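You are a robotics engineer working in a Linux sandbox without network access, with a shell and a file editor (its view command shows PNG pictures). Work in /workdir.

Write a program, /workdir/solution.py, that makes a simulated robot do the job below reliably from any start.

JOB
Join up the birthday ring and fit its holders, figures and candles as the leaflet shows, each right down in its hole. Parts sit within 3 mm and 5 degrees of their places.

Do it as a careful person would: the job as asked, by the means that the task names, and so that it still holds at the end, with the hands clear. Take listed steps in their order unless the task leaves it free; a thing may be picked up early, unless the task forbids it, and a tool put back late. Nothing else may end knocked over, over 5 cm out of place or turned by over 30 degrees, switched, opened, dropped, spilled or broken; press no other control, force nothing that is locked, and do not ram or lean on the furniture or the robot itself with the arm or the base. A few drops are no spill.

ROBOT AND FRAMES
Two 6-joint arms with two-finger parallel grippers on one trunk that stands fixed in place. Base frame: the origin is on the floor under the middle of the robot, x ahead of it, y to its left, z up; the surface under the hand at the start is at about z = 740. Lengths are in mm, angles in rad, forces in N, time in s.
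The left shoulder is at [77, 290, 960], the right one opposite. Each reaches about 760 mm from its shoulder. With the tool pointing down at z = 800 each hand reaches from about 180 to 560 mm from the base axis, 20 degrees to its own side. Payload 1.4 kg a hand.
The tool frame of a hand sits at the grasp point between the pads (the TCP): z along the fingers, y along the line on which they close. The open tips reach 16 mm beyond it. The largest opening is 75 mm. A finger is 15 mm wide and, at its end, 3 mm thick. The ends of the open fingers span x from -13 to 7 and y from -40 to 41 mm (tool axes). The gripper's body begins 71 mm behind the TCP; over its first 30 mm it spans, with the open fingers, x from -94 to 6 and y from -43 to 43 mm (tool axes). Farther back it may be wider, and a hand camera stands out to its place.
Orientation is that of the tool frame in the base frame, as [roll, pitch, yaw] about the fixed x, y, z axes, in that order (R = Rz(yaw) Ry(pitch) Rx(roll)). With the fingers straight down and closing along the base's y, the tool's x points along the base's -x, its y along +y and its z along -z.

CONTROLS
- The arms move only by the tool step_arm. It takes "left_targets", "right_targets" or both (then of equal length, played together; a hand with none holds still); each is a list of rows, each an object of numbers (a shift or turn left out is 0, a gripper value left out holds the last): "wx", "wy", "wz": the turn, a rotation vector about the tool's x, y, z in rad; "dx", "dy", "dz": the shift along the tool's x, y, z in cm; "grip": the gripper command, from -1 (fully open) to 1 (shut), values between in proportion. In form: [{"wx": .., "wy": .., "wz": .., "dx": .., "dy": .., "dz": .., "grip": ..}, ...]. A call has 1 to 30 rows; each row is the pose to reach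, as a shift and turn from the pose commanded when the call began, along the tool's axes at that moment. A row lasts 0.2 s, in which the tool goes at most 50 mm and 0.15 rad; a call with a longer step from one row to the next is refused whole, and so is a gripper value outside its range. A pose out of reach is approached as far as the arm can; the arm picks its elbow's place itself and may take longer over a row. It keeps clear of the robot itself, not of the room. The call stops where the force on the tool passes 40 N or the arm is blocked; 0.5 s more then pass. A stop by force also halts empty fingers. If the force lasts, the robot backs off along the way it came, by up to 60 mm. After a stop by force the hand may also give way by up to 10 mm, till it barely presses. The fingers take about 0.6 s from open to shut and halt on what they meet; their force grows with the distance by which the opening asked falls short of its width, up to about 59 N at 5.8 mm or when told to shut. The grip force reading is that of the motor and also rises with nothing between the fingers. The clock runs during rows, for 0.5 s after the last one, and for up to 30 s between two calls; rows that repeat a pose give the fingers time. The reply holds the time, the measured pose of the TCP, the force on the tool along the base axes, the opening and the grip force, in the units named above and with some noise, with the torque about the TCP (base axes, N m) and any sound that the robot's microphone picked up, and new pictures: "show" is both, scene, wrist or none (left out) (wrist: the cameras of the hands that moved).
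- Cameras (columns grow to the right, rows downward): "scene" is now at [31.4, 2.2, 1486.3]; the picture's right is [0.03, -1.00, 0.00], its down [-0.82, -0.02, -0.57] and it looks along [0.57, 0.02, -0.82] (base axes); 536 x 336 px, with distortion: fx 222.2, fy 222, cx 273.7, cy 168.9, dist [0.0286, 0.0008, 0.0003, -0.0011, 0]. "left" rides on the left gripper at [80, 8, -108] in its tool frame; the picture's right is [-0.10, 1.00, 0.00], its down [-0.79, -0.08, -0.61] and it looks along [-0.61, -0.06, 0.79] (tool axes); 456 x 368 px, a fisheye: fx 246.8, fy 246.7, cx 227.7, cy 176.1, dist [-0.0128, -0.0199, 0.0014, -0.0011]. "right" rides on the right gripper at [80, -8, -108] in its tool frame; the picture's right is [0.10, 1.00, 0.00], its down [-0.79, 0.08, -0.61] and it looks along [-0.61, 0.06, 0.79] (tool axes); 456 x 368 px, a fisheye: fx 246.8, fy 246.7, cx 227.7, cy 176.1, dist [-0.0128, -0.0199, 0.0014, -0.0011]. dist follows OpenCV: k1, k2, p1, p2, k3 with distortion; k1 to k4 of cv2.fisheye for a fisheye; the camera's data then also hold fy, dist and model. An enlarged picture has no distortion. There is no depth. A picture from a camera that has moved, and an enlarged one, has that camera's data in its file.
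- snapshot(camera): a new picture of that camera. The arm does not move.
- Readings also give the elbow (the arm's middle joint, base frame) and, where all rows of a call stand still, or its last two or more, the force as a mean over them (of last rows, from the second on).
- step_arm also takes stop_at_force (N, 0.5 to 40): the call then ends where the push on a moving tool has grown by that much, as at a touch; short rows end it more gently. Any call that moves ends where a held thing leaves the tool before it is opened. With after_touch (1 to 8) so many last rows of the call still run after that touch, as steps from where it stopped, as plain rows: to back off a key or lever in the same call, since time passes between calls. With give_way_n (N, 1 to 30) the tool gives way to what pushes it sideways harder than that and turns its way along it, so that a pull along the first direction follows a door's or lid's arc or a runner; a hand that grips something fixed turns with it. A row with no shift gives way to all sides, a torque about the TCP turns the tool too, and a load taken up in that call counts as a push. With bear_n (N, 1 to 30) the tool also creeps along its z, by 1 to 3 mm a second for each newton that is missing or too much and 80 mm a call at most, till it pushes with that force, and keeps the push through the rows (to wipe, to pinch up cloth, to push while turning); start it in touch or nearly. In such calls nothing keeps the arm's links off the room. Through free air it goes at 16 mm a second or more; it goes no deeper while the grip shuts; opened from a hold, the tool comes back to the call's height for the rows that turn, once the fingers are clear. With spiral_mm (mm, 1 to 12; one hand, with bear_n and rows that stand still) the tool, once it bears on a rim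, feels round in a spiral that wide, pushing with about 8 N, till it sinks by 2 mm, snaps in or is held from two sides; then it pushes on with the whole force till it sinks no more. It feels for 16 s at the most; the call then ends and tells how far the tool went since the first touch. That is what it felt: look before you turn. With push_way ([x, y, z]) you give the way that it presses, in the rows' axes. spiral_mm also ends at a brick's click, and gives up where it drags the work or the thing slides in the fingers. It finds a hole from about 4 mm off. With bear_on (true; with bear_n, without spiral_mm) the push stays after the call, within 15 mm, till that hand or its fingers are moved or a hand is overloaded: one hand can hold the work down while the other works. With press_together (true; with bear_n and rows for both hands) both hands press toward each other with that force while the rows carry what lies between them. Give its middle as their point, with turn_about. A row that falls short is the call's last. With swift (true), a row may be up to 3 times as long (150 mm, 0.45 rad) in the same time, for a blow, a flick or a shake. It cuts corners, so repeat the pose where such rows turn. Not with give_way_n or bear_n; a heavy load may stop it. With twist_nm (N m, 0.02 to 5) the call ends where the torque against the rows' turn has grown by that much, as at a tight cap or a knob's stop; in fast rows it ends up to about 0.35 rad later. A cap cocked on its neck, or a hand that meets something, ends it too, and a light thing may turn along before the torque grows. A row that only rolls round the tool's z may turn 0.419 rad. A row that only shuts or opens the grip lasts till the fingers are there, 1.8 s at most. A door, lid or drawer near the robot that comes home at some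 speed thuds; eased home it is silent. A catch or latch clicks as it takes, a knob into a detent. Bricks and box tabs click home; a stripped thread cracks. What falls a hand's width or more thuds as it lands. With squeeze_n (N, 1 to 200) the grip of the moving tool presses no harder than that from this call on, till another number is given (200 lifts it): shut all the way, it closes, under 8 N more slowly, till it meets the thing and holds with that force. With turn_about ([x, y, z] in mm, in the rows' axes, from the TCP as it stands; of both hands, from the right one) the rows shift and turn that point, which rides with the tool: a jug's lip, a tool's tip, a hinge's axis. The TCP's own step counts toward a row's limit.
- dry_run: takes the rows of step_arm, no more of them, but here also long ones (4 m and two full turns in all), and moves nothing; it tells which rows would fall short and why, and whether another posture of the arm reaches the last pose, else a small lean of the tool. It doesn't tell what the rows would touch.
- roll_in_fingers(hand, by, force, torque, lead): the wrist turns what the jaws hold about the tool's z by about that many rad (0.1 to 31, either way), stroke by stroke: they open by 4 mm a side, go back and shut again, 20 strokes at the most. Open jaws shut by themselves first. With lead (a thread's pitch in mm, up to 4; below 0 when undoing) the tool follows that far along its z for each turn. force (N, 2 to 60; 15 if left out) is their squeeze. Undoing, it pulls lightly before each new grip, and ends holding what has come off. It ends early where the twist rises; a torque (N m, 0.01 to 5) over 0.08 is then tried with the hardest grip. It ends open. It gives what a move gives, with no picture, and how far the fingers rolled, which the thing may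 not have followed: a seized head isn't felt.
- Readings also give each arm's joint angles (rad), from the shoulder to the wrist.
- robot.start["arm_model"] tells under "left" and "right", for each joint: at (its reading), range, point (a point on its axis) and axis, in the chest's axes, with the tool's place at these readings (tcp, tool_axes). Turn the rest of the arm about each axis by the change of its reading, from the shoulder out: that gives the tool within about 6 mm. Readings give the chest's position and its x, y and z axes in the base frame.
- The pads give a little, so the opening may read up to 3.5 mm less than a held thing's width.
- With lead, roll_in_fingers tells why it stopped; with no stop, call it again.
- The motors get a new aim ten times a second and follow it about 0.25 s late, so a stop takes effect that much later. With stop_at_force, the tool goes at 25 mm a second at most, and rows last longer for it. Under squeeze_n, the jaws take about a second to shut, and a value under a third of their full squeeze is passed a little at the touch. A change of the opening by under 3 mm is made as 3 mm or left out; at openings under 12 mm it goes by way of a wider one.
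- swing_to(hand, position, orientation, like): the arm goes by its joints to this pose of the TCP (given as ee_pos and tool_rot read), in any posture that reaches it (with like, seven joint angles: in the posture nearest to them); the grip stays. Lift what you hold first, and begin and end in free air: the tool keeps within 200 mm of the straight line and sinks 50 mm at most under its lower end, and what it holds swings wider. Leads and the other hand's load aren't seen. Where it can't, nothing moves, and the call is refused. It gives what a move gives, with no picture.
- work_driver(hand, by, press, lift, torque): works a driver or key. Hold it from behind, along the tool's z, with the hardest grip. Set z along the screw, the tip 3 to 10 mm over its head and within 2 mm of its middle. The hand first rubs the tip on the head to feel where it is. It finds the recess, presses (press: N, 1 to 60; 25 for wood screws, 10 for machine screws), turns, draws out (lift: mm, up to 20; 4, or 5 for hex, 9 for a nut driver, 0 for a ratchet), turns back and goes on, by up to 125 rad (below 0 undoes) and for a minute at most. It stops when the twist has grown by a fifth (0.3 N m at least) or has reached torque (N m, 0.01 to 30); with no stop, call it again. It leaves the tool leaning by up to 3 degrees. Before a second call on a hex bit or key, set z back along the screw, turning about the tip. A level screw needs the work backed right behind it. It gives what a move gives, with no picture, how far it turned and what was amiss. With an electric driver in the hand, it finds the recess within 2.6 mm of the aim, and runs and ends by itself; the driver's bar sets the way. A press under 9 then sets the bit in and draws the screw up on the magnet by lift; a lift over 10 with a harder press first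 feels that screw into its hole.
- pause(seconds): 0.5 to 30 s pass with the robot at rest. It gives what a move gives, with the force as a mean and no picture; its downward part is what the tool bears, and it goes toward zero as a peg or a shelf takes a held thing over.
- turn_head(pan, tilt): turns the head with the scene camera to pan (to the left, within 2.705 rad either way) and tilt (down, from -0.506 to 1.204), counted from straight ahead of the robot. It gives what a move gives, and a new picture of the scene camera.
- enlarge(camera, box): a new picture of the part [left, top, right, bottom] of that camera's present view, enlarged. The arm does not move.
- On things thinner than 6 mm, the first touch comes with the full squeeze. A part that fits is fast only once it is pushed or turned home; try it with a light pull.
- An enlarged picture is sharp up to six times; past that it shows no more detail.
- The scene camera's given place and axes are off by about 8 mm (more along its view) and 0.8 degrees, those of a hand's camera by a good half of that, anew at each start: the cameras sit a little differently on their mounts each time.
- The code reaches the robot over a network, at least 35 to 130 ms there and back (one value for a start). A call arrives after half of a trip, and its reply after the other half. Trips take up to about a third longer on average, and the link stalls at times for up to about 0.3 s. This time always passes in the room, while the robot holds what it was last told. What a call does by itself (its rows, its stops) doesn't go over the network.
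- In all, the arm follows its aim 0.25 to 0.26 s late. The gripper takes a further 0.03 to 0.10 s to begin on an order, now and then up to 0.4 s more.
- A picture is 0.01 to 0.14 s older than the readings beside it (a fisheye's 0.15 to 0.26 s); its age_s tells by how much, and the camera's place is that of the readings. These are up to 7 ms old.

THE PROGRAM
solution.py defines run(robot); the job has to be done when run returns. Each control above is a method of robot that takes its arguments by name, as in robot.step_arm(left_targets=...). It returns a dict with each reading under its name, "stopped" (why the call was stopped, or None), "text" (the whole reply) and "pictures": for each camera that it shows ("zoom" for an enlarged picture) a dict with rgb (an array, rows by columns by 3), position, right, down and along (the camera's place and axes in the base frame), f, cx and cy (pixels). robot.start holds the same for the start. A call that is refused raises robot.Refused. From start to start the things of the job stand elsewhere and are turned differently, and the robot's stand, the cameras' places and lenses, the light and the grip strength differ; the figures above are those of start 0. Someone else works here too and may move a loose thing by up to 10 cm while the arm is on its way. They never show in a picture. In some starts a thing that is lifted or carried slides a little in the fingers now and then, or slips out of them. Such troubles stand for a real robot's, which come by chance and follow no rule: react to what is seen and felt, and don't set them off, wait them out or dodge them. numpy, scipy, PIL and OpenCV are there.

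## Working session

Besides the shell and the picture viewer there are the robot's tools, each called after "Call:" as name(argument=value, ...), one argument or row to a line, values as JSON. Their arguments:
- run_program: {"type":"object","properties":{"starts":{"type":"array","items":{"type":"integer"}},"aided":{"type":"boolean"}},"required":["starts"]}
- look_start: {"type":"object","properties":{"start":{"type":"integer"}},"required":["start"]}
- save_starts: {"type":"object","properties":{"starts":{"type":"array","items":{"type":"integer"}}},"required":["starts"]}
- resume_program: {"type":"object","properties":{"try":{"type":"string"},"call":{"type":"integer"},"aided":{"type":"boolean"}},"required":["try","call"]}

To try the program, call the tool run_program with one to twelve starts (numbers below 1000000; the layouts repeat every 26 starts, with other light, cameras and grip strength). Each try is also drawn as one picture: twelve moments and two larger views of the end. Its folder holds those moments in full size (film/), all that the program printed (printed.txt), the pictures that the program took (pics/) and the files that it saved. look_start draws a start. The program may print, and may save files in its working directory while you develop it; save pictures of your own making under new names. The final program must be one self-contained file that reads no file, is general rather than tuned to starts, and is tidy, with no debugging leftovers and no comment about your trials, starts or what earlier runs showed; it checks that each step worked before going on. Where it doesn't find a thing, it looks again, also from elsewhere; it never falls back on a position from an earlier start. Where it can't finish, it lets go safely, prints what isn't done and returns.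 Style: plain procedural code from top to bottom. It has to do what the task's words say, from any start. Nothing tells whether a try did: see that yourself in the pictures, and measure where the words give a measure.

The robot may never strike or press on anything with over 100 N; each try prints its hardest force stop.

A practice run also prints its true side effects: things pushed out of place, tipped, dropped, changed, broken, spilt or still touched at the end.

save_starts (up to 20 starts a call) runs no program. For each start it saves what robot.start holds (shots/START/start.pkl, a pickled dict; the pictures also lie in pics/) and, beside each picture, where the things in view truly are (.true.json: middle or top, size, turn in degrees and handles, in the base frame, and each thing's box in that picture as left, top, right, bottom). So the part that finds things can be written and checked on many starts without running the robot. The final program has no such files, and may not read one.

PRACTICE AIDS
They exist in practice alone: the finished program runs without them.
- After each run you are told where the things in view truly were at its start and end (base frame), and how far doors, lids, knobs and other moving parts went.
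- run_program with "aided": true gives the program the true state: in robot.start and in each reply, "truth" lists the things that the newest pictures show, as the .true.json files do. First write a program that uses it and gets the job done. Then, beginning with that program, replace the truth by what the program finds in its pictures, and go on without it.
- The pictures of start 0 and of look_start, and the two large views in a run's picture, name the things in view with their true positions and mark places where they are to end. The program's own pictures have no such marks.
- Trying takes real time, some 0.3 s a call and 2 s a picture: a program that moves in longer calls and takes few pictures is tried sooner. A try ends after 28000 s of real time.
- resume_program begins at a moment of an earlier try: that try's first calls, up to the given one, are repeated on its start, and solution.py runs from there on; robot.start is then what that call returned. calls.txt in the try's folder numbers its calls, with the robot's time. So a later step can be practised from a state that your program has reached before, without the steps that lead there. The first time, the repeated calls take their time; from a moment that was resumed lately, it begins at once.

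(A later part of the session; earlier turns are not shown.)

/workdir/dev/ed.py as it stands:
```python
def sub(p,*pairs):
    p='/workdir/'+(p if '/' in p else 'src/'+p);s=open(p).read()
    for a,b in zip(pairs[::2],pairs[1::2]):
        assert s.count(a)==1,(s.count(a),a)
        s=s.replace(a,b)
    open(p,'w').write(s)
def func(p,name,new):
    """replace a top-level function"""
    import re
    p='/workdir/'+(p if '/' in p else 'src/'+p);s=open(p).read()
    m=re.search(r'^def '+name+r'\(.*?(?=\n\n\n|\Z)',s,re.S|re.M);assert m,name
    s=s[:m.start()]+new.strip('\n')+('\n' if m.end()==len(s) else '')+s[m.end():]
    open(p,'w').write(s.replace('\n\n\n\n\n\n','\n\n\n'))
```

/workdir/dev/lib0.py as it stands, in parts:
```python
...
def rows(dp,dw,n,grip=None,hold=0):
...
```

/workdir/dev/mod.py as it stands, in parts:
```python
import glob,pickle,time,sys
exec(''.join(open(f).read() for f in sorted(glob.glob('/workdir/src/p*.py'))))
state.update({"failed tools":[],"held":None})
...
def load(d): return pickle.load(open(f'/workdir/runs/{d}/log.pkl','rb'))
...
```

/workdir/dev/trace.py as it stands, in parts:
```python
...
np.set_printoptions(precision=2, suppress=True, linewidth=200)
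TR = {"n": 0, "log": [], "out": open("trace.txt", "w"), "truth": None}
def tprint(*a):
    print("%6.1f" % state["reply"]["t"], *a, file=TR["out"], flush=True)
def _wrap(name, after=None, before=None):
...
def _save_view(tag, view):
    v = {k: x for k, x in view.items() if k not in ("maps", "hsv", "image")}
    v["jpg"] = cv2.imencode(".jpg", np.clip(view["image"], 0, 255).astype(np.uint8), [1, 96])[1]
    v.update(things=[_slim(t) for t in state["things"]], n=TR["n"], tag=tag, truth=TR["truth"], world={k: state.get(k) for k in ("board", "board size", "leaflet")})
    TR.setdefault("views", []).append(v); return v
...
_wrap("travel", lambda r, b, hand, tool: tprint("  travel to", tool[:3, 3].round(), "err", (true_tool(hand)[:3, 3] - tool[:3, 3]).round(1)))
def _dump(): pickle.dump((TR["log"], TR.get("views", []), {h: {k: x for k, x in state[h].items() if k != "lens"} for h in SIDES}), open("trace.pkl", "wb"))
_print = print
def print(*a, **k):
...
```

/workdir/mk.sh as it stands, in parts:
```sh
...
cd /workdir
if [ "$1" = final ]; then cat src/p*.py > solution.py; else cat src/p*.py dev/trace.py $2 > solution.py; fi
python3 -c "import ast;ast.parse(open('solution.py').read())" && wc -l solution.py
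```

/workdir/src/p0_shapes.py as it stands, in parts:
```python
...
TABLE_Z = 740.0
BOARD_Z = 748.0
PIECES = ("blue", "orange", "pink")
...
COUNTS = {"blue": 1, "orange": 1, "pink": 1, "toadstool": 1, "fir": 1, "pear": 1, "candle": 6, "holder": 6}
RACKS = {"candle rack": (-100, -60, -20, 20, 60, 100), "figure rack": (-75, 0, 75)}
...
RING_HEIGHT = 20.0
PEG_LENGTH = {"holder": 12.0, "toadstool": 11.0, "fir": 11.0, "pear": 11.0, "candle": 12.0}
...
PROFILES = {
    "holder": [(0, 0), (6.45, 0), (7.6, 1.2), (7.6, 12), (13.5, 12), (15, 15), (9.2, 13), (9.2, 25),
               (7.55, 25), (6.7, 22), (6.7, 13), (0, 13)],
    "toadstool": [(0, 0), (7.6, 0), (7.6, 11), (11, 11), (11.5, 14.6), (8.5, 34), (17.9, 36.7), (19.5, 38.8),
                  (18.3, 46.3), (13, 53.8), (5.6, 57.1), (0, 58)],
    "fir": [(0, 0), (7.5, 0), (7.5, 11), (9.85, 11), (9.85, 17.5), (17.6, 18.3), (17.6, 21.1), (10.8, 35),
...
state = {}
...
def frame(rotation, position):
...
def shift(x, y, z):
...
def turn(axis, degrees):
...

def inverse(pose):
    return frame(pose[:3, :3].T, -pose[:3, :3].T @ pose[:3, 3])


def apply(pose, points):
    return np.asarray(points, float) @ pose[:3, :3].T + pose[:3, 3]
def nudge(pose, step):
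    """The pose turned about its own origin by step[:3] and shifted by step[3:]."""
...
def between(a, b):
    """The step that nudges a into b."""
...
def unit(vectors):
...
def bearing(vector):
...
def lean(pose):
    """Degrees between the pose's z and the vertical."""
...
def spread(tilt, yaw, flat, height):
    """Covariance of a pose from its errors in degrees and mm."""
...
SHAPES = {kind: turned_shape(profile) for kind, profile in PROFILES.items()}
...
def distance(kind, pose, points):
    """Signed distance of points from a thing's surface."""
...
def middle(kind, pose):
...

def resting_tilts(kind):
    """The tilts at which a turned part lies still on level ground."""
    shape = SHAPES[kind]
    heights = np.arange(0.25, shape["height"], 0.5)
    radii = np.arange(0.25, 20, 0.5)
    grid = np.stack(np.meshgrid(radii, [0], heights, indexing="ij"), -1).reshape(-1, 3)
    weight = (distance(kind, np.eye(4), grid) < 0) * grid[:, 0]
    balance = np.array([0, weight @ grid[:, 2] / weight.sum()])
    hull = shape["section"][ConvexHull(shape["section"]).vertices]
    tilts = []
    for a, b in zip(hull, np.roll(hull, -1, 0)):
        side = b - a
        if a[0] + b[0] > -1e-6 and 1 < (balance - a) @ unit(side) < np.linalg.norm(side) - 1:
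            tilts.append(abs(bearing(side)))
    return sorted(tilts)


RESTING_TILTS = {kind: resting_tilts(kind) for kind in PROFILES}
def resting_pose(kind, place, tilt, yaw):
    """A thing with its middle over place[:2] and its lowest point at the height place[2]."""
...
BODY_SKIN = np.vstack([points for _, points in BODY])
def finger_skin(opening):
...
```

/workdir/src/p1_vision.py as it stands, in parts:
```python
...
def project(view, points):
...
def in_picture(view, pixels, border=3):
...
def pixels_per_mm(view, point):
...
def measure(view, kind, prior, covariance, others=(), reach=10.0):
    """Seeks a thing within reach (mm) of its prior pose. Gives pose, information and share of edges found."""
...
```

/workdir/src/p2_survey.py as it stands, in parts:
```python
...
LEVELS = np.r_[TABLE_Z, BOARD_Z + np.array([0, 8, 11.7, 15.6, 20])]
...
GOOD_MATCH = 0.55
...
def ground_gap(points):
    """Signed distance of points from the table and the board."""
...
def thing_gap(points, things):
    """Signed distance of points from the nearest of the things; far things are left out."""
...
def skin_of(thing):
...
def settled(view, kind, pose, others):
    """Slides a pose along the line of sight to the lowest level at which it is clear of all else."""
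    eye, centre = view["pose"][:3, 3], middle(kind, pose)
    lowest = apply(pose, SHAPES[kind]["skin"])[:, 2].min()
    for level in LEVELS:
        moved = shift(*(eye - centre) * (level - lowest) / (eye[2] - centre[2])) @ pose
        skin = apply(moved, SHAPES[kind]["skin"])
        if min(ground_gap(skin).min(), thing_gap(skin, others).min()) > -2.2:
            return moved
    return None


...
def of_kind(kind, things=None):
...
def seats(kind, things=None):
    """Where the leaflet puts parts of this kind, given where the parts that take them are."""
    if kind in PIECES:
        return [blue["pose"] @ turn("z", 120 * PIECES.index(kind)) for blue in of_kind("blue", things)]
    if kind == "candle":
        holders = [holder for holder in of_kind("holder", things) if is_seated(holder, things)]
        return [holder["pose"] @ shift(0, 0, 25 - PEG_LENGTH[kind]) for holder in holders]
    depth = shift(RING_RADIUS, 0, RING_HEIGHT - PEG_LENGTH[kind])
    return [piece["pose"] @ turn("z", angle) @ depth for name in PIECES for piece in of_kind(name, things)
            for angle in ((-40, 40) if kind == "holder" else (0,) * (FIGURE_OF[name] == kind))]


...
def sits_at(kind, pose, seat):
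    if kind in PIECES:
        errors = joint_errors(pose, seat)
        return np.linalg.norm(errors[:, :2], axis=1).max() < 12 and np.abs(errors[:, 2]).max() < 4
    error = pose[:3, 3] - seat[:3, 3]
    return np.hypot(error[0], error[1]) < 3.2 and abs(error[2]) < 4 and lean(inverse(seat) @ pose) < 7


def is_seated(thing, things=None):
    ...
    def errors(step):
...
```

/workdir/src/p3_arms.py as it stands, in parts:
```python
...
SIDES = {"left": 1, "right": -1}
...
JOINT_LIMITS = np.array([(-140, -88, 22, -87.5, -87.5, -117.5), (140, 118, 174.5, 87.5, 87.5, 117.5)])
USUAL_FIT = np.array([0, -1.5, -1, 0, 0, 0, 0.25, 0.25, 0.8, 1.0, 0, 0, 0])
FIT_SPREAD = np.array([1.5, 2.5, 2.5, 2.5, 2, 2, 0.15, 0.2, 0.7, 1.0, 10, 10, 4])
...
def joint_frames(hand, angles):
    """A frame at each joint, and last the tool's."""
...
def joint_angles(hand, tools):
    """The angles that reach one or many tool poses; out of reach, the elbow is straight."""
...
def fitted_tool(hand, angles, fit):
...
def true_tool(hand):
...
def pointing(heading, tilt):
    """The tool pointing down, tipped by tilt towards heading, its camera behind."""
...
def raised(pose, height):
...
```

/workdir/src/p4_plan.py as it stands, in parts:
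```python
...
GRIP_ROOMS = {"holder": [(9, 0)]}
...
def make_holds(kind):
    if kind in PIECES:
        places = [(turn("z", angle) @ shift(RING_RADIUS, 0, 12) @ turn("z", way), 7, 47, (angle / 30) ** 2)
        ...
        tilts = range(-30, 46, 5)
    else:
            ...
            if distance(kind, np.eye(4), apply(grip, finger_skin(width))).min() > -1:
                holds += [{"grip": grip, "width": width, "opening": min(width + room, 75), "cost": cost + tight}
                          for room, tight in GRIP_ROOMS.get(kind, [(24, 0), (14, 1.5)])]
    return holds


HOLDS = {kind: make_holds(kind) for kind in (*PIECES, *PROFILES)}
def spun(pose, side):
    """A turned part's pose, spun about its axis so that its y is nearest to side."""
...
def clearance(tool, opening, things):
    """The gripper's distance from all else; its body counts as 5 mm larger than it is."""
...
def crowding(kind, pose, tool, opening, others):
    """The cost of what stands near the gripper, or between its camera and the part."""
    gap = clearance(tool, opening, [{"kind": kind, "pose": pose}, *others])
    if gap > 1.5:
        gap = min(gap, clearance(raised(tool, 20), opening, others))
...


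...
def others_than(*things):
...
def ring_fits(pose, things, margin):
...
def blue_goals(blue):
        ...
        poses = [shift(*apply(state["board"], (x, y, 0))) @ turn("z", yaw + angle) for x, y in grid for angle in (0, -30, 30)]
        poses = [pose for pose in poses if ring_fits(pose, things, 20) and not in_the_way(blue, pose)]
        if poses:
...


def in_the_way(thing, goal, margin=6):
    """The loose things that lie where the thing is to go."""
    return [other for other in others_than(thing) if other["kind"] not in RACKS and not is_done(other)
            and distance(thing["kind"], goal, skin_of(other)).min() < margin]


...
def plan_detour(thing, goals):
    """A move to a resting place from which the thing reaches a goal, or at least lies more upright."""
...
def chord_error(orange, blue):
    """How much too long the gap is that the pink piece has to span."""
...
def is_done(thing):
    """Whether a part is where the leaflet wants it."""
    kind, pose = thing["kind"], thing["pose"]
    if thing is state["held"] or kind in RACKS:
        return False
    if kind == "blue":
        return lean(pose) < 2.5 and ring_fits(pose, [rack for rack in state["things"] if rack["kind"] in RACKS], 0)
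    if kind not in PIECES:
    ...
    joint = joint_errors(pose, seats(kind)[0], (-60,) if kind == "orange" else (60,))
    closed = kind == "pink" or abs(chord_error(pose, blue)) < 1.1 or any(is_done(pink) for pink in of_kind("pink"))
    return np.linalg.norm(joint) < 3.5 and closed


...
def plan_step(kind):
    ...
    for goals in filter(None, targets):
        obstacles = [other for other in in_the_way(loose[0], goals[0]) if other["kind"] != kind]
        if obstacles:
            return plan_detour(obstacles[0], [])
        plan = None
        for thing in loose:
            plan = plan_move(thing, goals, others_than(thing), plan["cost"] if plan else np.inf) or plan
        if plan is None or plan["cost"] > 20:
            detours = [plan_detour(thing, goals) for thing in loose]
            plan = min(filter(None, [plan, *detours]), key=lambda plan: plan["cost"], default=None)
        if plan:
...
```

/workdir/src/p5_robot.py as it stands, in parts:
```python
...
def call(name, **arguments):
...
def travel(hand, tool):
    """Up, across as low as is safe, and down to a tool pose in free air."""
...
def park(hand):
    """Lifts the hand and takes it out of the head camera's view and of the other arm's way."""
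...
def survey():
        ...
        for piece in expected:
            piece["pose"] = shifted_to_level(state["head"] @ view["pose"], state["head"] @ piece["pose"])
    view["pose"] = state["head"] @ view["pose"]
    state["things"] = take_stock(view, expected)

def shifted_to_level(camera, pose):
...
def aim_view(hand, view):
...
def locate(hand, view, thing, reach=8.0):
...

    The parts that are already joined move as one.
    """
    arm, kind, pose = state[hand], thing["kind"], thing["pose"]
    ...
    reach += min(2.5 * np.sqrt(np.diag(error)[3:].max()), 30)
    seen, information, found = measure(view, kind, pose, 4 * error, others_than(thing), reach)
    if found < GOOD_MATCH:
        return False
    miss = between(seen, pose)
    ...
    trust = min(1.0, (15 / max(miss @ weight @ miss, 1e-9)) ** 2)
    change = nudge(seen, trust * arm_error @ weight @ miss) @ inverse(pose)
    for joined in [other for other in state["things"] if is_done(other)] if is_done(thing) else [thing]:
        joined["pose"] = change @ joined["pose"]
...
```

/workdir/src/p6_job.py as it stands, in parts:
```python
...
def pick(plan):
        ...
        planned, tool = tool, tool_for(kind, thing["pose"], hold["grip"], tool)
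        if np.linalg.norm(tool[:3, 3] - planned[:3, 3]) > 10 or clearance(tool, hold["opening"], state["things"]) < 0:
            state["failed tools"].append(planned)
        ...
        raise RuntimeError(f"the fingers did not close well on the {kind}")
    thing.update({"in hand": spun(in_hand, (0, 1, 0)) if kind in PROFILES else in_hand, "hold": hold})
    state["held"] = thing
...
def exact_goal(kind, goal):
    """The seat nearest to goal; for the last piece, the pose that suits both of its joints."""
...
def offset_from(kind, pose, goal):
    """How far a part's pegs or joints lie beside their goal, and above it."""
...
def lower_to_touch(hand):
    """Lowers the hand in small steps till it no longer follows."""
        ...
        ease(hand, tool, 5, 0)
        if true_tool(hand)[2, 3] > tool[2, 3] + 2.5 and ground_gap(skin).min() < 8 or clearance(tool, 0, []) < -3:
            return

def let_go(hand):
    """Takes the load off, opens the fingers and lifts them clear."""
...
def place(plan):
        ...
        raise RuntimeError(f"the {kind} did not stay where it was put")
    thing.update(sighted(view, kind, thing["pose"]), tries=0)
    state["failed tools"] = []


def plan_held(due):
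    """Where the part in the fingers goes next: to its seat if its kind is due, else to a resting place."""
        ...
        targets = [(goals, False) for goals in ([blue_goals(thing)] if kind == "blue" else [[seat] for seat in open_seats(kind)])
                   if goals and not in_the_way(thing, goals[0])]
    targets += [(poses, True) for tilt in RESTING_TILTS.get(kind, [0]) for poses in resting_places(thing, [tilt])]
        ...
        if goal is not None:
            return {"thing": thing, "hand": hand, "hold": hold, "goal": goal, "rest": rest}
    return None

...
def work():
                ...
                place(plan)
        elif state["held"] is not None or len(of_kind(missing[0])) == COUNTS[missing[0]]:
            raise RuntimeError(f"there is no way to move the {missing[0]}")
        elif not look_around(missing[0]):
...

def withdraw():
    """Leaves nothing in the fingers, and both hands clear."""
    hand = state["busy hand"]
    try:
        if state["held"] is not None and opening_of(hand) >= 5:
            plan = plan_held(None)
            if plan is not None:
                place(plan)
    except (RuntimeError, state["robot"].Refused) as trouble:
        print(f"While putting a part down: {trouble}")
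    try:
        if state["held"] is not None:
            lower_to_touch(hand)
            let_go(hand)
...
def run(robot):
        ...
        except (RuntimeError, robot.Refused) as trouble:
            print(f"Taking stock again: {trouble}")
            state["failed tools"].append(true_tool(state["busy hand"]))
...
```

```bash
cd /workdir
cat > tmp/e.py <<'E'
exec(open('/workdir/dev/ed.py').read())
sub('p0_shapes.py','''def inverse(pose):
    return frame(pose[:3, :3].T, -pose[:3, :3].T @ pose[:3, 3])


''','''def inverse(pose):
    return np.linalg.inv(pose)


''')
func('p2_survey.py','sighted','''
def lowest(kind, pose):
    return apply(pose, SHAPES[kind]["skin"])[:, 2].min()


def lies_flat(kind, pose):
    return kind in PIECES and lean(pose) < 3 and abs(middle(kind, pose)[2] - BOARD_Z - RING_HEIGHT / 2) < 5


def laid_flat(kind, pose):
    return resting_pose(kind, (*middle(kind, pose)[:2], BOARD_Z), 0, bearing(pose[:3, 0]))


def sighted(view, kind, pose):
    """A thing as one view places it: less sure along the line of sight than across it."""
    ray = unit(middle(kind, pose) - view["pose"][:3, 3])
    if lies_flat(kind, pose):
        pose = shift(*ray * (BOARD_Z + RING_HEIGHT / 2 - middle(kind, pose)[2]) / ray[2]) @ pose
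        return {"kind": kind, "pose": laid_flat(kind, pose), "error": spread(0.05, 0.4, 1, 0.1)}
    error = spread(1.5 if lean(pose) < 8 or kind in PIECES else 8, 1 if kind in PIECES else 8, 1, 1)
    error[3:, 3:] += 4 * np.outer(ray, ray)
    return {"kind": kind, "pose": pose, "error": error}
''')
sub('p2_survey.py','''    lowest = apply(pose, SHAPES[kind]["skin"])[:, 2].min()
    for level in LEVELS:
        moved = shift(*(eye - centre) * (level - lowest) / (eye[2] - centre[2])) @ pose
''','''    for level in LEVELS:
        moved = shift(*(eye - centre) * (level - lowest(kind, pose)) / (eye[2] - centre[2])) @ pose
''','''def lowest(kind, pose):
    return apply(pose, SHAPES[kind]["skin"])[:, 2].min()


''','',
'''np.abs(errors[:, 2]).max() < 4
''','''np.abs(errors[:, 2]).max() < 5
''',
'''np.hypot(error[0], error[1]) < 3.2 and abs(error[2]) < 4 and lean(inverse(seat) @ pose) < 7''',
'''np.hypot(error[0], error[1]) < 4 and abs(error[2]) < 5 and lean(inverse(seat) @ pose) < 9''')
sub('p0_shapes.py','''def resting_tilts(kind):''','''def lowest(kind, pose):
    return apply(pose, SHAPES[kind]["skin"])[:, 2].min()


def resting_tilts(kind):''','''    lowest = apply(pose, SHAPES[kind]["skin"])[:, 2].min()
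    return shift(place[0] - centre[0], place[1] - centre[1], place[2] - lowest) @ pose''',
'''    return shift(place[0] - centre[0], place[1] - centre[1], place[2] - lowest(kind, pose)) @ pose''')
sub('p4_plan.py','''                holds += [{"grip": grip, "width": width, "opening": min(width + room, 75), "cost": cost + tight}
                          for room, tight in GRIP_ROOMS.get(kind, [(24, 0), (14, 1.5)])]
''','''                holds += [{"grip": grip, "width": width, "opening": min(width + room, 75), "cost": cost + tight}
                          for room, tight in GRIP_ROOMS.get(kind, [(24, 0), (14, 1.5)])
                          if distance(kind, np.eye(4), apply(grip, np.vstack([finger_skin(width + room), BODY_SKIN]))).min() > 1.5]
''',
'''    gap = clearance(tool, opening, [{"kind": kind, "pose": pose}, *others])
''','''    gap = clearance(tool, opening, others)
''',
'''        return lean(pose) < 2.5 and ring_fits(''','''        return lies_flat(kind, pose) and ring_fits(''',
'''    closed = kind == "pink" or abs(chord_error(pose, blue)) < 1.1 or any(is_done(pink) for pink in of_kind("pink"))
    return np.linalg.norm(joint) < 3.5 and closed
''','''    closed = kind == "pink" or abs(chord_error(pose, blue)) < 1.8 or any(is_done(pink) for pink in of_kind("pink"))
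    return np.linalg.norm(joint) < 5 and closed
''',
'''    if thing is state["held"] or kind in RACKS:
''','''    if thing is state["held"] or kind in RACKS or thing.get("amiss"):
''',
'''        obstacles = [other for other in in_the_way(loose[0], goals[0]) if other["kind"] != kind]
        if obstacles:
            return plan_detour(obstacles[0], [])
        plan = None
        for thing in loose:
''','''        obstacles = in_the_way(kind, goals[0], state["things"])
        strangers = [other for other in obstacles if other["kind"] != kind]
        if strangers:
            return plan_detour(strangers[0], [])
        plan, choice = None, obstacles or loose
        for thing in choice:
''',
'for thing in loose]\n            plan = min','for thing in choice]\n            plan = min',
'''def in_the_way(thing, goal, margin=6):
    """The loose things that lie where the thing is to go."""
    return [other for other in others_than(thing) if other["kind"] not in RACKS and not is_done(other)
            and distance(thing["kind"], goal, skin_of(other)).min() < margin]
''','''def in_the_way(kind, goal, things):
    """Those of the things that are loose and lie where a part is to go."""
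    return [thing for thing in things if thing["kind"] not in RACKS and thing is not state["held"]
            and distance(kind, goal, skin_of(thing)).min() < 6 and not is_done(thing)]
''',
'not in_the_way(blue, pose)]','not in_the_way("blue", pose, others_than(blue))]')
sub('p5_robot.py','''    change = nudge(seen, trust * arm_error @ weight @ miss) @ inverse(pose)
''','''    found = nudge(seen, trust * arm_error @ weight @ miss)
    level = LEVELS[np.abs(LEVELS - lowest(kind, pose)).argmin()]
    found = laid_flat(kind, found) if lies_flat(kind, pose) else raised(found, level - lowest(kind, found))
    change = found @ inverse(pose)
''','''    seen, information, found = measure(view, kind, pose, 4 * error, others_than(thing), reach)
    if found < GOOD_MATCH:
''','''    seen, information, match = measure(view, kind, pose, 4 * error, others_than(thing), reach)
    if match < GOOD_MATCH:
''',
'''    The parts that are already joined move as one.
''','''    The thing stays on the level on which it rests, and the parts that are already joined move as one.
''',
'''            piece["pose"] = shifted_to_level(state["head"] @ view["pose"], state["head"] @ piece["pose"])
''','''            piece["pose"] = shifted_to_level(state["head"] @ view["pose"], state["head"] @ piece["pose"])
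''')
sub('p6_job.py','clearance(tool, hold["opening"], state["things"]) < 0','clearance(tool, hold["opening"], others_than(thing)) < 0',
'''"hold": hold})''','''"hold": hold,
                  "taken at": tool})''',
'not in_the_way(thing, goals[0])]','not in_the_way(kind, goals[0], state["things"])]',
'''        if true_tool(hand)[2, 3] > tool[2, 3] + 2.5 and ground_gap(skin).min() < 8 or clearance(tool, 0, []) < -3:
''','''        if true_tool(hand)[2, 3] > tool[2, 3] + 3:
''',
'''    thing.update(sighted(view, kind, thing["pose"]), tries=0)
    state["failed tools"] = []
''','''    amiss = not resting and offset_from(kind, thing["pose"], exact_goal(kind, goal))[1] > 2.8
    thing.update(sighted(view, kind, thing["pose"]), tries=0, amiss=amiss)
    state["failed tools"] = [] if is_done(thing) else state["failed tools"] + [true_tool(hand)] * (not resting)
''',
'''def plan_held(due):''','''def put_back(hand):
    """Lowers the held part where it was taken from."""
    travel(hand, raised(state["held"]["taken at"], 24))
    lower_to_touch(hand)
    let_go(hand)


def plan_held(due):''',
'''        elif state["held"] is not None or len(of_kind(missing[0])) == COUNTS[missing[0]]:
''','''        elif state["held"] is not None:
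            put_back(state["busy hand"])
            return
        elif len(of_kind(missing[0])) == COUNTS[missing[0]]:
''')
func('p6_job.py','withdraw','''
def withdraw():
    """Leaves nothing in the fingers, and the hands clear."""
    hand = state["busy hand"]
    for _ in range(3):
        try:
            if state["held"] is not None:
                put_back(hand)
            park(hand)
            return
        except (RuntimeError, state["robot"].Refused) as trouble:
            print(f"While withdrawing: {trouble}")
''')
sub('dev/trace.py','''    print("%6.1f" % state["reply"]["t"], *a''','''    print("%6.1f" % state["reply"]["t"], *a, *([f"[real {time.time() - T0:.0f} cpu {time.process_time():.0f}]"] if str(a[0])[:4] in ("PICK", "SURV", "PLAC") else [])''','TR = {"n"','T0 = time.time()\nTR = {"n"')
E
python3 tmp/e.py; python3 - <<'E'
exec(open('/workdir/dev/mod.py').read())
for k in HOLDS: print(k,len(HOLDS[k]), sorted({int(round(np.degrees(np.arctan2(-h['grip'][2,0],-h['grip'][2,2])))) for h in HOLDS[k] if h['cost']==0}))
import pickle
L=pickle.load(open('/workdir/runs/016_start5/trace.pkl','rb'));v=L[1][5];print({k:v[k] for k in('f','centre')},L[2]['left']['given mount'],L[2]['right']['given mount'],L[1][0]['pose'],L[1][0]['f'],L[1][0]['centre'])
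for n,name,k,r in L[0][:24]:
    if name=='enlarge':print(k)
E
which gcc cc; grep -E "CAL" runs/01[2-6]*/trace.txt | cut -c1-160
```

```text
blue 272 [5, 10, 15, 20, 25, 30, 35, 40, 45]
orange 272 [5, 10, 15, 20, 25, 30, 35, 40, 45]
pink 272 [5, 10, 15, 20, 25, 30, 35, 40, 45]
holder 40 [-120, -105, -90, -75, -65, -60, -55, -50, -45, -40, -35, -30, -25, -20, -15, -10, -5, 0, 5, 10, 15, 20, 25, 30, 35, 40, 45, 50, 55, 60, 65, 75, 90, 105, 120, 135]
toadstool 84 [-180, -165, -150, -135, -120, -105, -90, -75, -65, -60, -55, -50, -45, -40, -35, -30, -25, -20, -15, -10, -5, 0, 5, 10, 15, 20, 25, 30, 35, 40, 45, 50, 55, 60, 65, 75, 90, 105, 120, 135, 150, 165]
fir 144 [-105, -90, -75, -65, -60, -55, -50, -45, -40, -35, -30, -25, -20, -15, -10, -5, 0, 5, 10, 15, 20, 25, 30, 35, 40, 45, 50, 55, 60, 65, 75, 90, 105, 120, 135, 150, 165]
pear 84 [-180, -165, -150, -135, -120, -105, -90, -75, -65, -60, -55, -50, -45, -40, -35, -30, -25, -20, -15, -10, -5, 0, 5, 10, 15, 20, 25, 30, 35, 40, 45, 50, 55, 60, 65, 75, 90, 105, 120, 135, 150, 165]
candle 168 [-180, -165, -150, -135, -120, -105, -90, -75, -65, -60, -55, -50, -45, -40, -35, -30, -25, -20, -15, -10, -5, 0, 5, 10, 15, 20, 25, 30, 35, 40, 45, 50, 55, 60, 65, 75, 90, 105, 120, 135, 150, 165]
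{'f': 242.6, 'centre': array([372.2, 409.7])} [[  -0.1    -0.79   -0.61   78.63]
 [   1.     -0.08   -0.06    6.9 ]
 [  -0.     -0.61    0.79 -107.  ]
 [   0.      0.      0.      1.  ]] [[   0.1    -0.79   -0.61   80.16]
 [   1.      0.08    0.06   -7.85]
 [  -0.     -0.61    0.79 -108.04]
 [   0.      0.      0.      1.  ]] [[   0.3    -0.8     0.53   26.  ]
 [  -0.96   -0.25    0.16   22.3 ]
 [  -0.     -0.55   -0.83 1498.68]
 [   0.      0.      0.      1.  ]] 1000.0 [1007.95  331.63]
{'camera': 'scene', 'box': [60, 91, 452, 328]}
{'camera': 'scene', 'box': [102, 91, 218, 164]}
{'camera': 'scene', 'box': [212, 91, 328, 164]}
{'camera': 'scene', 'box': [322, 91, 438, 164]}
{'camera': 'scene', 'box': [29, 158, 145, 231]}
{'camera': 'scene', 'box': [139, 158, 255, 231]}
{'camera': 'scene', 'box': [249, 158, 365, 231]}
{'camera': 'scene', 'box': [359, 158, 475, 231]}
{'camera': 'scene', 'box': [140, 225, 256, 298]}
{'camera': 'scene', 'box': [250, 225, 366, 298]}
{'camera': 'scene', 'box': [360, 225, 476, 298]}
{'camera': 'scene', 'box': [356, 263, 472, 336]}
{'camera': 'left', 'box': [77, 26, 377, 326]}
runs/014_start1/trace.txt:  58.9 CAL left 27 [-0.6  -0.83 -0.04  0.03 -0.6   1.93  0.07  0.24  0.66  1.27 -3.81 -2.37  0.95]
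runs/015_start3/trace.txt:  61.6 CAL left 25 [ 0.3  -1.52  0.22  1.36  0.77  0.14  0.13  0.31  1.    1.07 18.68 -1.77  0.95]
runs/015_start5/trace.txt:  55.5 CAL left 24 [ 0.02 -0.75 -0.38 -3.2   0.19  0.49  0.09  0.1  -0.31  0.61 -3.38 12.21  0.2 ]
runs/016_start14/trace.txt:  65.5 CAL left 25 [ 0.91  0.02 -1.07  1.2   2.37 -0.88  0.08  0.13 -0.08  0.68 -3.27 -0.63  0.23]
runs/016_start5/trace.txt:  66.7 CAL left 25 [ 0.22 -0.64 -0.63 -3.17  0.27  0.7   0.11  0.1  -0.26  0.65 -4.62 11.79  0.12]which: no gcc in (/usr/local/sbin:/usr/local/bin:/usr/sbin:/usr/bin:/sbin:/bin)
which: no cc in (/usr/local/sbin:/usr/local/bin:/usr/sbin:/usr/bin:/sbin:/bin)
```

```bash
cd /workdir && for r in runs/01[2-6]*/; do grep -E " mount " $r/trace.txt | tail -1 | sed "s|^|$r|"; done; python3 - <<'E'
import pickle,numpy as np
np.set_printoptions(precision=2,suppress=True)
for r in ('014_start1','015_start3','015_start5','016_start14'):
    A=pickle.load(open(f'/workdir/runs/{r}/trace.pkl','rb'))[2]
    print(r,A['left']['given mount'][:3,3],A['left']['mount'][:3,3],A['right']['given mount'][:3,3],A['left']['fit'])
E
```

```text
runs/014_start1/  58.9 mount left 0.98 [-0.11  0.24  0.2  -0.98 -2.94 -1.32]
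runs/015_start3/  61.6 mount left 0.97 [-0.46 -0.09 -0.24 -1.17  2.05 -6.37]
runs/015_start5/  55.5 mount left 0.98 [-0.26 -0.02  0.08 -0.85  1.77 -4.26]
runs/016_start14/  65.5 mount left 0.98 [-0.28  0.41  0.03  2.54  1.59 -4.58]
runs/016_start5/  66.7 mount left 1.00 [-0.25 -0.05  0.08 -0.81  1.8  -4.22]
014_start1 [  81.14    8.4  -107.16] [  80.16    5.46 -108.48] [  79.16   -7.46 -108.36] [-0.46 -0.33  0.14 -0.07 -0.51  1.99  0.05  0.17  0.65  1.27 -5.27 -1.63
  2.18]
015_start3 [  81.49    8.74 -106.93] [  80.32   10.79 -113.3 ] [  78.94   -7.38 -108.68] [ 0.15 -1.61  0.97  1.34  1.24  0.05  0.11  0.21  1.05  0.17 21.8   1.08
  0.64]
015_start5 [  78.63    6.9  -107.  ] [  77.78    8.67 -111.25] [  80.16   -7.85 -108.04] [ 0.09 -0.96  1.01 -4.55  0.55  0.58  0.06  0.14 -0.09  0.24 -0.92 12.36
  3.83]
016_start14 [  79.25    6.2  -106.92] [  81.79    7.79 -111.5 ] [  79.96   -7.83 -108.35] [ 0.85 -0.11 -0.58  0.34  2.48 -1.04  0.04  0.28 -0.    0.35 -1.47 -0.88
  3.22]grep: runs/012_start1//trace.txt: No such file or directory
```

```bash
cd /workdir && cat > tmp/e.py <<'E'
exec(open('/workdir/dev/ed.py').read())
sub('p3_arms.py','USUAL_FIT = np.array([0, -1.5, -1, 0, 0, 0, 0.25, 0.25, 0.8, 1.0, 0, 0, 0])','USUAL_FIT = np.array([0, -0.8, 0, 0, 0, 0, 0.1, 0.2, 0.4, 0.6, 0, 0, 0])')
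E
python3 tmp/e.py
cat > dev/mock.py <<'E'
# mock.py TROUBLE layout... : logic-level simulator (no pictures; vision = truth + noise). Traces in tmp/mock/N/
import glob,pickle,sys,os,copy,time
SRC=''.join(open(f).read() for f in sorted(glob.glob('/workdir/src/p*.py')))
MOCK=r'''
rng=np.random.default_rng(SEED);EV=[]
W=pickle.load(open(f'/workdir/tmp/mos/{LAYOUT}.world','rb'))
TT=[dict(kind=t['kind'],pose=t['pose'].copy()) for t in W['things']]
def ev(*a): EV.append(' '.join(map(str,a)));tprint('EVENT',*a)
def rnd(a,p): return nudge(np.eye(4),rng.normal(size=6)*np.r_[np.radians([a]*3),[p]*3])
def about(P,c,D): return shift(*c)@D@shift(*-c)@P
for t in TT:
    k=t['kind'];t['pose']=nudge(t['pose'],np.zeros(6))
    if k in PIECES and lean(t['pose'])<3: t['pose']=laid_flat(k,t['pose'])
    elif k in PROFILES:
        if lean(t['pose'])<10: t['pose']=shift(*t['pose'][:3,3])
        t['pose']=raised(t['pose'],LEVELS[abs(LEVELS-lowest(k,t['pose'])).argmin()]-lowest(k,t['pose']))
def wground(P):
    l=apply(inverse(W['board']),P);return np.where((abs(l[...,:2])<W['board size']/2).all(-1),BOARD_Z,TABLE_Z)
def tseats(k): return seats(k,TT)
def drop(t,far,tilts=None):
    k=t['kind'];c=middle(k,t['pose'])
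    for i in range(300):
        p=c[:2]+rng.normal(size=2)*(far+i*.3);tl=RESTING_TILTS.get(k,[0]);tl=rng.choice(tl if tilts is None else tilts)
        P=resting_pose(k,(*p,0),tl,rng.uniform(0,360) if far else bearing(t['pose'][:3,0 if k in PIECES else 2]));s=apply(P,SHAPES[k]['skin']);P=raised(P,(wground(s)-s[:,2]).max())
        if thing_gap(apply(P,SHAPES[k]['skin']),[o for o in TT if o is not t]).min()>0 and 220<p[0]<600 and -300<p[1]<680: break
    t['pose']=P
class Robot:
    class Refused(Exception): pass
    def __init__(s):
        s.t=0;s.a={};s.held=None;s.moved=False
        for h in SIDES:
            P=shift(310,130*SIDES[h],1000)@pointing(0,0)
            G=frame(Rotation.from_matrix([[-.1*SIDES[h],-.79,-.61],[1,-.08*SIDES[h],-.06*SIDES[h]],[0,-.61,.79]]).as_matrix(),(80,8*SIDES[h],-108))
            s.a[h]=dict(cmd=P,read=P,w=75.1,fit=USUAL_FIT+FIT_SPREAD*rng.normal(size=13)*.7,given=G,mount=G@rnd(.3,3));s.go(h,P)
        s.head=frame(Rotation.from_matrix([[.3,-.8,.53],[-.96,-.25,.16],[0,-.55,-.83]]).as_matrix(),(26,22,1490));s.headtrue=s.head@rnd(.1,3)
        s.start=s.reply()
    def reply(s,stopped=None,**k):
        r=dict(t=s.t,stopped=stopped,text='',**k)
        for h,a in s.a.items(): r.update({h+'_ee_pos':a['read'][:3,3].tolist(),h+'_tool_rot':Rotation.from_matrix(a['read'][:3,:3]).as_euler('xyz').tolist(),h+'_width':a['w'],h+'_contact_force':0})
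        return r
    def go(s,h,P):
        a=s.a[h];q=np.clip(joint_angles(h,P),*JOINT_LIMITS)+np.array([0,.25,.2,0,0,0])+rng.normal(size=6)*.07
        a['read']=joint_frames(h,q)[-1];a['true']=shift(*1.5*np.sin(q[:3]/25))@fitted_tool(h,q,a['fit'])
        if s.held and s.held[0]==h:
            _,t,G=s.held;k=t['kind'];P=a['true']@G;d=np.zeros(3);sk=apply(P,SHAPES[k]['skin']);d[2]=max(0,(wground(sk)-sk[:,2]).max())
            for S in tseats(k) if k!='blue' else []:
                b,up=offset_from0(k,P,S);dep=PEG_LENGTH.get(k,20)
                if b<12 and up<dep:
                    t['in']=t.get('in') or b<CAPTURE.get(k,1.1)
                    d[2]=max(d[2],(0 if t['in'] else dep)-up)
                    if t['in'] and k in PROFILES and b>.7: d[:2]=(S[:2,3]-P[:2,3])*(1-.7/b)
                    break
            else: t['in']=False
            a['true']=shift(*d)@a['true'];a['read']=shift(*d)@a['read'];t['pose']=a['true']@G
    def check(s,h):
        a=s.a[h];t=s.held[1] if s.held and s.held[0]==h else None;O=[o for o in TT if o is not t]
        pts=apply(a['true'],np.vstack([finger_skin(a['w']),BODY_SKIN]))
        if pts[:,2].min()>900 and t is None: return
        g=min((pts[:,2]-wground(pts)).min(),thing_gap(pts,O).min())
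        if g<-1.5: ev('HIT gripper %.1f'%g,min(O,key=lambda o:thing_gap(pts,[o]).min())['kind'],a['true'][:3,3].round())
        if t is not None:
            g=thing_gap(skin_of(t),O).min()
            if g<-3.5: ev('HIT held %.1f'%g,t['kind'],t['pose'][:3,3].round())
        o=s.a['left' if h=='right' else 'right']
        if np.linalg.norm(o['true'][:3,3]-a['true'][:3,3])<170: ev('HANDS near')
    def grip(s,h,g):
        a=s.a[h];w=(1-g)*37.5
        if w>a['w']:
            a['w']=w
            if s.held and s.held[0]==h:
                t=s.held[1];k=t['kind'];s.held=None
                if t.get('in'):
                    S=min(tseats(k),key=lambda S:offset_from0(k,t['pose'],S)[0]);t['pose']=about(S,middle(k,S),shift(*rng.normal(size=2)*.3,0));t['in']=False
                else:
                    sk=skin_of(t);up=(sk[:,2]-wground(sk)).min();tl=min(RESTING_TILTS.get(k,[0]),key=lambda x:abs(x-lean(t['pose'])))
                    if up>4 or abs(tl-lean(t['pose']))>12: ev('BAD RELEASE',k,'%.1f'%up,int(lean(t['pose'])));drop(t,15)
                    else: drop(t,0,[tl])
            return
        for t in TT:
            if t['kind'] in RACKS or w>5: continue
            ys=np.arange(-a['w']/2,a['w']/2,.25);G=np.array([[(x,y,z) for y in ys] for x in (-6,-3,0,3,6) for z in (15.5,13,10,6,2)])
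            ins=(distance(t['kind'],t['pose'],apply(a['true'],G))<0).any(0)
            if ins.any():
                lo,hi=ys[ins].min(),ys[ins].max();a['w']=hi-lo-.7;s.held=(h,t,rnd(.2,.2)@shift(0,-(lo+hi)/2,0)@inverse(a['true'])@t['pose']);t['in']=True;return
        a['w']=w
    def step_arm(s,left_targets=None,right_targets=None,squeeze_n=None):
        h='left' if left_targets else 'right';rows=left_targets or right_targets;a=s.a[h];C=last=a['cmd'];chk=C;assert len(rows)<=30
        Ps=[C@nudge(np.eye(4),np.array([r.get(k,0) for k in('wx','wy','wz','dx','dy','dz')])*(1,1,1,10,10,10)) for r in rows]
        for P,Q in zip([C]+Ps,Ps):
            d=between(P,Q)
            if np.linalg.norm(d[:3])>.15 or np.linalg.norm(d[3:])>50: ev('REFUSED',d.round(2));raise s.Refused('step too long')
        for r,P in zip(rows,Ps):
            s.t+=.2;a['cmd']=P;far=np.linalg.norm(P[:3,3]-chk[:3,3])>8
            if 'grip' in r: s.grip(h,r['grip']);s.t+=1;continue
            s.go(h,P)
            if far or r is rows[-1]: s.check(h);chk=P
            if far and s.held and s.held[0]==h and not s.held[1].get('in') and rng.random()<TROUBLE*.012:
                t=s.held[1]
                if rng.random()<.4:
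                    s.held=None;a['w']=.3;drop(t,20);ev('slip',t['kind'],t['pose'][:3,3].round(),int(lean(t['pose'])));a['cmd']=a['read'];return s.reply('the thing left the tool')
                s.held=(h,t,shift(0,0,2)@about(s.held[2],np.array([0,0,10.]),turn('y',rng.normal()*5)));ev('slide',t['kind'])
            if far and not s.held and rng.random()<TROUBLE*.002:
                t=rng.choice([t for t in TT if t['kind'] not in RACKS+('blue',) and not is_seated(t,TT)] or [None]) if False else None
                L=[t for t in TT if t['kind'] not in (*RACKS,'blue') and not is_seated(t,TT) and np.linalg.norm(middle(t['kind'],t['pose'])-a['true'][:3,3])>150]
                if L: t=L[rng.integers(len(L))];drop(t,45,[0]);ev('moved',t['kind'])
        s.t+=.6;return s.reply()
    def swing_to(s,hand,position,orientation):
        s.a[hand]['cmd']=P=frame(Rotation.from_euler('xyz',orientation).as_matrix(),position);s.go(hand,P);return s.reply()
    def pic(s,h,f=246.8,c=(227.7,176.1)):
        P=s.a[h]['read']@s.a[h]['given'];return dict(rgb=np.zeros((456,456,3),np.uint8),f=f,cx=c[0],cy=c[1],right=P[:3,0],down=P[:3,1],along=P[:3,2],position=P[:3,3])
    def snapshot(s,camera): p=s.pic(camera);p['rgb']=p['rgb'][:368];return dict(pictures={camera:p})
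    def enlarge(s,camera,box):
        b=(np.reshape(box,(2,2))-(227.7,176.1))/246.8;e=np.tan(np.clip(b,-1.3,1.3));f=456/(e[1]-e[0]).max()
        return dict(pictures=dict(zoom=s.pic(camera,f,228-f*e.mean(0))))
CAPTURE=dict(holder=2.2,candle=1.6,orange=1.4,pink=1.6)
offset_from0=offset_from;R=Robot();state['reply']=R.start
def enlarged(camera,low,high):
    p=call('enlarge',camera=camera,box=np.r_[low,high].astype(int).tolist())['pictures']['zoom']
    return dict(image=p['rgb'],f=p['f'],centre=np.array([p['cx'],p['cy']]),pose=frame(np.transpose([p['right'],p['down'],p['along']]),p['position']),true=R.a[camera]['true']@R.a[camera]['mount'],bias=rng.normal(size=3))
def head_view(): R.t+=3;return dict(image=np.zeros((1007,1802,3),np.uint8),f=1000.,centre=np.array([1008.,331]),pose=R.head,true=R.headtrue)
def sights(view,kind):
    for t in of_kind(kind,TT):
        P=view['pose']@inverse(view['true'])@t['pose'];c=middle(kind,P);n=.25/pixels_per_mm(view,c)+.15
        if in_picture(view,project(view,apply(P,SHAPES[kind]['skin']))).mean()>(.15 if kind in PIECES else .5): yield about(P,c,rnd(n if kind in PIECES else 1.5*n,n))
def measure(view,kind,prior,cov,others=(),reach=10.):
    for P in sights(view,kind):
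        if kind in PROFILES: P=spun(P,prior[:3,1])
        c=middle(kind,prior);d=middle(kind,P)-c;b=between(prior,P);ray=unit(c-view['pose'][:3,3])
        if np.linalg.norm(np.cross(d,ray))<reach+2 and abs(d@ray)<30 and np.linalg.norm(b[:3])<(.15 if kind in PIECES else .45):
            I=np.diag(1/np.r_[np.radians([.2]*3),[.25]*3]**2)
            if kind in PROFILES: I[:3,:3]-=np.outer(P[:3,2],P[:3,2])*I[0,0]*.999
            return nudge(prior,b),I,.9
    return prior,np.zeros((6,6)),.3
def search(view,kind,tilts,known):
    return [(.9,P) for P in sights(view,kind) if (kind in PIECES or min(abs(lean(P)-x) for x in tilts)<15) and P[2,3]<850 and ('gripper' in view or lean(P)<15 or rng.random()>.25*TROUBLE)]
def quality(view,mask,kind,pose,found,others): return found
def tint_mask(view,kind): return None
def find_board(view): state.update({k:W[k] for k in('board','board size','leaflet')});return True
def head_correction(view,pieces): return shift(3,-2,0)@R.headtrue@inverse(R.head)
def fit_mount(hand,view): state[hand]['mount']=R.a[hand]['mount']@rnd(.05,.4);state[hand]['mount found']=.9;aim_view(hand,view)
'''
TRACE=open('/workdir/dev/trace.py').read().replace('def _dump(): pickle','def _dump(): 0 and pickle').replace('cv2.imencode(','0 and cv2.imencode(')
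for L in sys.argv[2:]:
    d=f'/workdir/tmp/mock/{L}';os.makedirs(d,exist_ok=True);os.chdir(d);t0=time.time()
    g=dict(LAYOUT=int(L)%26,SEED=int(L),TROUBLE=float(sys.argv[1]),pickle=pickle)
    exec(compile(SRC,'src','exec'),g);g['cv2'].setNumThreads(1);exec(compile(MOCK,'mock','exec'),g);exec(compile(TRACE,'trace','exec'),g)
    out=[];g['_print']=lambda *a,**k: print(*a,**k) if 'file' in k else out.append(' '.join(map(str,a)))
    g['run'](g['R'])
    TT=g['TT'];ok=sum(g['is_seated'](t,TT) for t in TT if t['kind'] not in g['RACKS'])
    import collections
    print(L,'OK' if ok==18 else f'FAIL {ok}','%.0fs'%(time.time()-t0),'|',' / '.join(out).replace('Taking stock again: ','')[:900],'|',dict(collections.Counter(' '.join(e.split()[:2]) for e in g['EV'])),flush=True)
E
(python3 tmp/sv.py 0 2 4 6 8 10 12 14 16 18 20 22 24 > tmp/sv1.txt 2>&1 & python3 tmp/sv.py 1 3 5 7 9 11 13 15 17 19 21 23 25 > tmp/sv2.txt 2>&1; wait; cut -c1-150 tmp/sv1.txt tmp/sv2.txt)
```

```text
0 20 blue:97 oran:97 pink:97 toad:88 fir: firL:86 pear:93 cand:74 hold:84/82 | off [-3.  2.] max [3.6 0.9 0.5] [320. 778.] [-205  245] 20s
2 20 blue:97 oran:97 pink:96 toad:93 fir:84 pear:95 cand:77 hold:81/79 | off [12.  1.] max [0.9 0.8 0.5] [322. 786.] [-230  210] 18s
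4 20 blue:95 oran:94 pink:98 toad:90 fir:77 pear:93 cand:74 hold:82/82 | off [-3.  3.] max [7.6 2.4 0.7] [322. 780.] [-210  240] 15s
6 19 blue:95 oran:96 pink:95 toad:92 fir:84 pear:89 cand:72 hold: holdL:63 | off [1. 3.] max [97.8  5.9  0.6] [320. 778.] [-235  215] 23s
8 20 blue:96 oran:97 pink:96 toad:92 fir:81 pear:93 cand:76 hold:82/75 | off [-6. -0.] max [1.5 1.2 0.7] [320. 778.] [-170  270] 15s
10 20 blue:97 oran:96 pink:95 toad:90 fir:84 pear:93 cand:68 hold:81/79 | off [ 8. -9.] max [2.8 0.7 0.7] [321. 779.] [-245  200] 15s
12 20 blue:97 oran:96 pink:93 toad:95 fir:79 pear:87 cand:66 hold:84/83 | off [-10.  -7.] max [1.3 1.4 0.8] [318. 778.] [-195  255] 17s
14 20 blue:96 oran:95 pink:96 toad:93 fir: firL:77 pear:91 cand:70 hold:81 holdL:61 | off [-9. -5.] max [3.1 1.2 1. ] [318. 778.] [-250  190] 22s
16 20 blue:97 oran:94 pink:96 toad:92 fir:75 pear:88 cand:72 hold:78/78 | off [-7. -7.] max [3.4 1.5 0.3] [320. 787.] [-225  220] 15s
18 20 blue:96 oran:97 pink:96 toad:93 fir:87 pear:87 cand:70 hold:81/76 | off [-3.  2.] max [4.4 1.1 0.5] [320. 778.] [-245  195] 15s
20 20 blue:95 oran:97 pink:98 toad:92 fir:83 pear:89 cand:74 hold:82/80 | off [-3. -3.] max [1.5 1.  0.4] [326. 781.] [-225  225] 14s
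22 20 blue:97 oran:98 pink:96 toad:94 fir:78 pear:90 cand:71 hold:82/80 | off [-7.  8.] max [4.3 1.6 8.1] [322. 780.] [-140  300] 15s
24 20 blue:97 oran:98 pink:97 toad:94 fir:85 pear:94 cand:73 hold:80/77 | off [ 1. -1.] max [4.9 1.3 0.4] [322. 780.] [-240  210] 18s
1 20 blue:97 oran:97 pink:97 toad:91 fir:79 pear:90 cand:80 hold:83/71 | off [-13.  -2.] max [2.1 1.6 0.4] [320. 778.] [-230  220] 19s
3 20 blue:96 oran:97 pink:98 toad:93 fir:82 pear:93 cand:78 hold:79 holdL:68 | off [ 3. -3.] max [2.6 1.4 0.6] [320. 778.] [-240  200] 24s
5 20 blue:97 oran:98 pink:96 toad:93 fir:84 pear:89 cand:72 hold:81/81 | off [10. 11.] max [2.8 0.7 0.5] [322. 779.] [-240  205] 21s
7 20 blue:97 oran:96 pink:97 toad:91 fir:82 pear:93 cand:74 hold:81/81 | off [-2.  7.] max [0.8 1.3 0.4] [322. 780.] [-245  210] 15s
9 20 blue:96 oran:98 pink:99 toad:92 fir:84 pear:94 cand:72 hold:81/79 | off [ 9. -0.] max [1.9 1.3 3. ] [328. 778.] [-215  225] 15s
11 20 blue:91 oran:95 pink:99 toad:89 fir:88 pear:92 cand:71 hold:81/76 | off [-3.  3.] max [22.   2.5 15.6] [319. 775.] [-215  225] 18s
13 20 blue:98 oran:99 pink:97 toad:90 fir:76 pear:89 cand:74 hold:80/79 | off [-0.  5.] max [15.   3.8  0.5] [323. 780.] [-210  240] 14s
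15 20 blue:96 oran:92 pink:98 toad:92 fir: firL:78 pear:94 cand:68 hold:83/79 | off [  6. -17.] max [6.4 2.  0.8] [322. 781.] [-180  260] 17s
17 20 blue:96 oran:97 pink:97 toad:91 fir:88 pear:94 cand:71 hold:82/80 | off [ 3. -5.] max [4.1 1.4 0.5] [322. 782.] [-250  195] 13s
19 20 blue:96 oran:95 pink:97 toad:94 fir:80 pear:94 cand:76 hold:85/85 | off [-1.  5.] max [2.2 0.9 0.3] [320. 780.] [-170  280] 15s
21 20 blue:96 oran:88 pink:96 toad:92 fir:86 pear:89 cand:69 hold:76 holdL:67 | off [-1. -0.] max [3.9 1.8 0.5] [322. 781.] [-240  200] 22s
23 20 blue:95 oran:96 pink:97 toad:92 fir:79 pear:92 cand:72/56 hold:83/81 | off [11.  6.] max [2.3 0.9 0.7] [320. 788.] [-240  200] 16s
25 20 blue:97 oran:98 pink:99 toad:92 fir:91 pear:93 cand:71 hold:82/78 | off [-5. -5.] max [2.8 1.4 0.3] [320. 780.] [-160  275] 17s
```

```bash
cd /workdir && export OMP_NUM_THREADS=1 OPENBLAS_NUM_THREADS=1; (timeout 500 python3 dev/mock.py 0 5 > tmp/m1.txt 2>&1 & timeout 500 python3 dev/mock.py 0 14 > tmp/m2.txt 2>&1; wait; cat tmp/m1.txt tmp/m2.txt)
```

```text
5 OK 22s | there is no way to move the blue / The ring is complete. / t 941.8000000000628 calls 559 | {}
14 FAIL 1 6s | the left hand's camera could not be calibrated / the left hand's camera could not be calibrated / the left hand's camera could not be calibrated / the left hand's camera could not be calibrated / the left hand's camera could not be calibrated / the left hand's camera could not be calibrated / the left hand's camera could not be calibrated / the left hand's camera could not be calibrated / the left hand's camera could not be calibrated / the left hand's camera could not be calibrated / the left hand's camera could not be calibrated / Not done: orange, pink, holder, toadstool, fir, pear, candle / t 390.59999999999013 calls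 149 | {}
```

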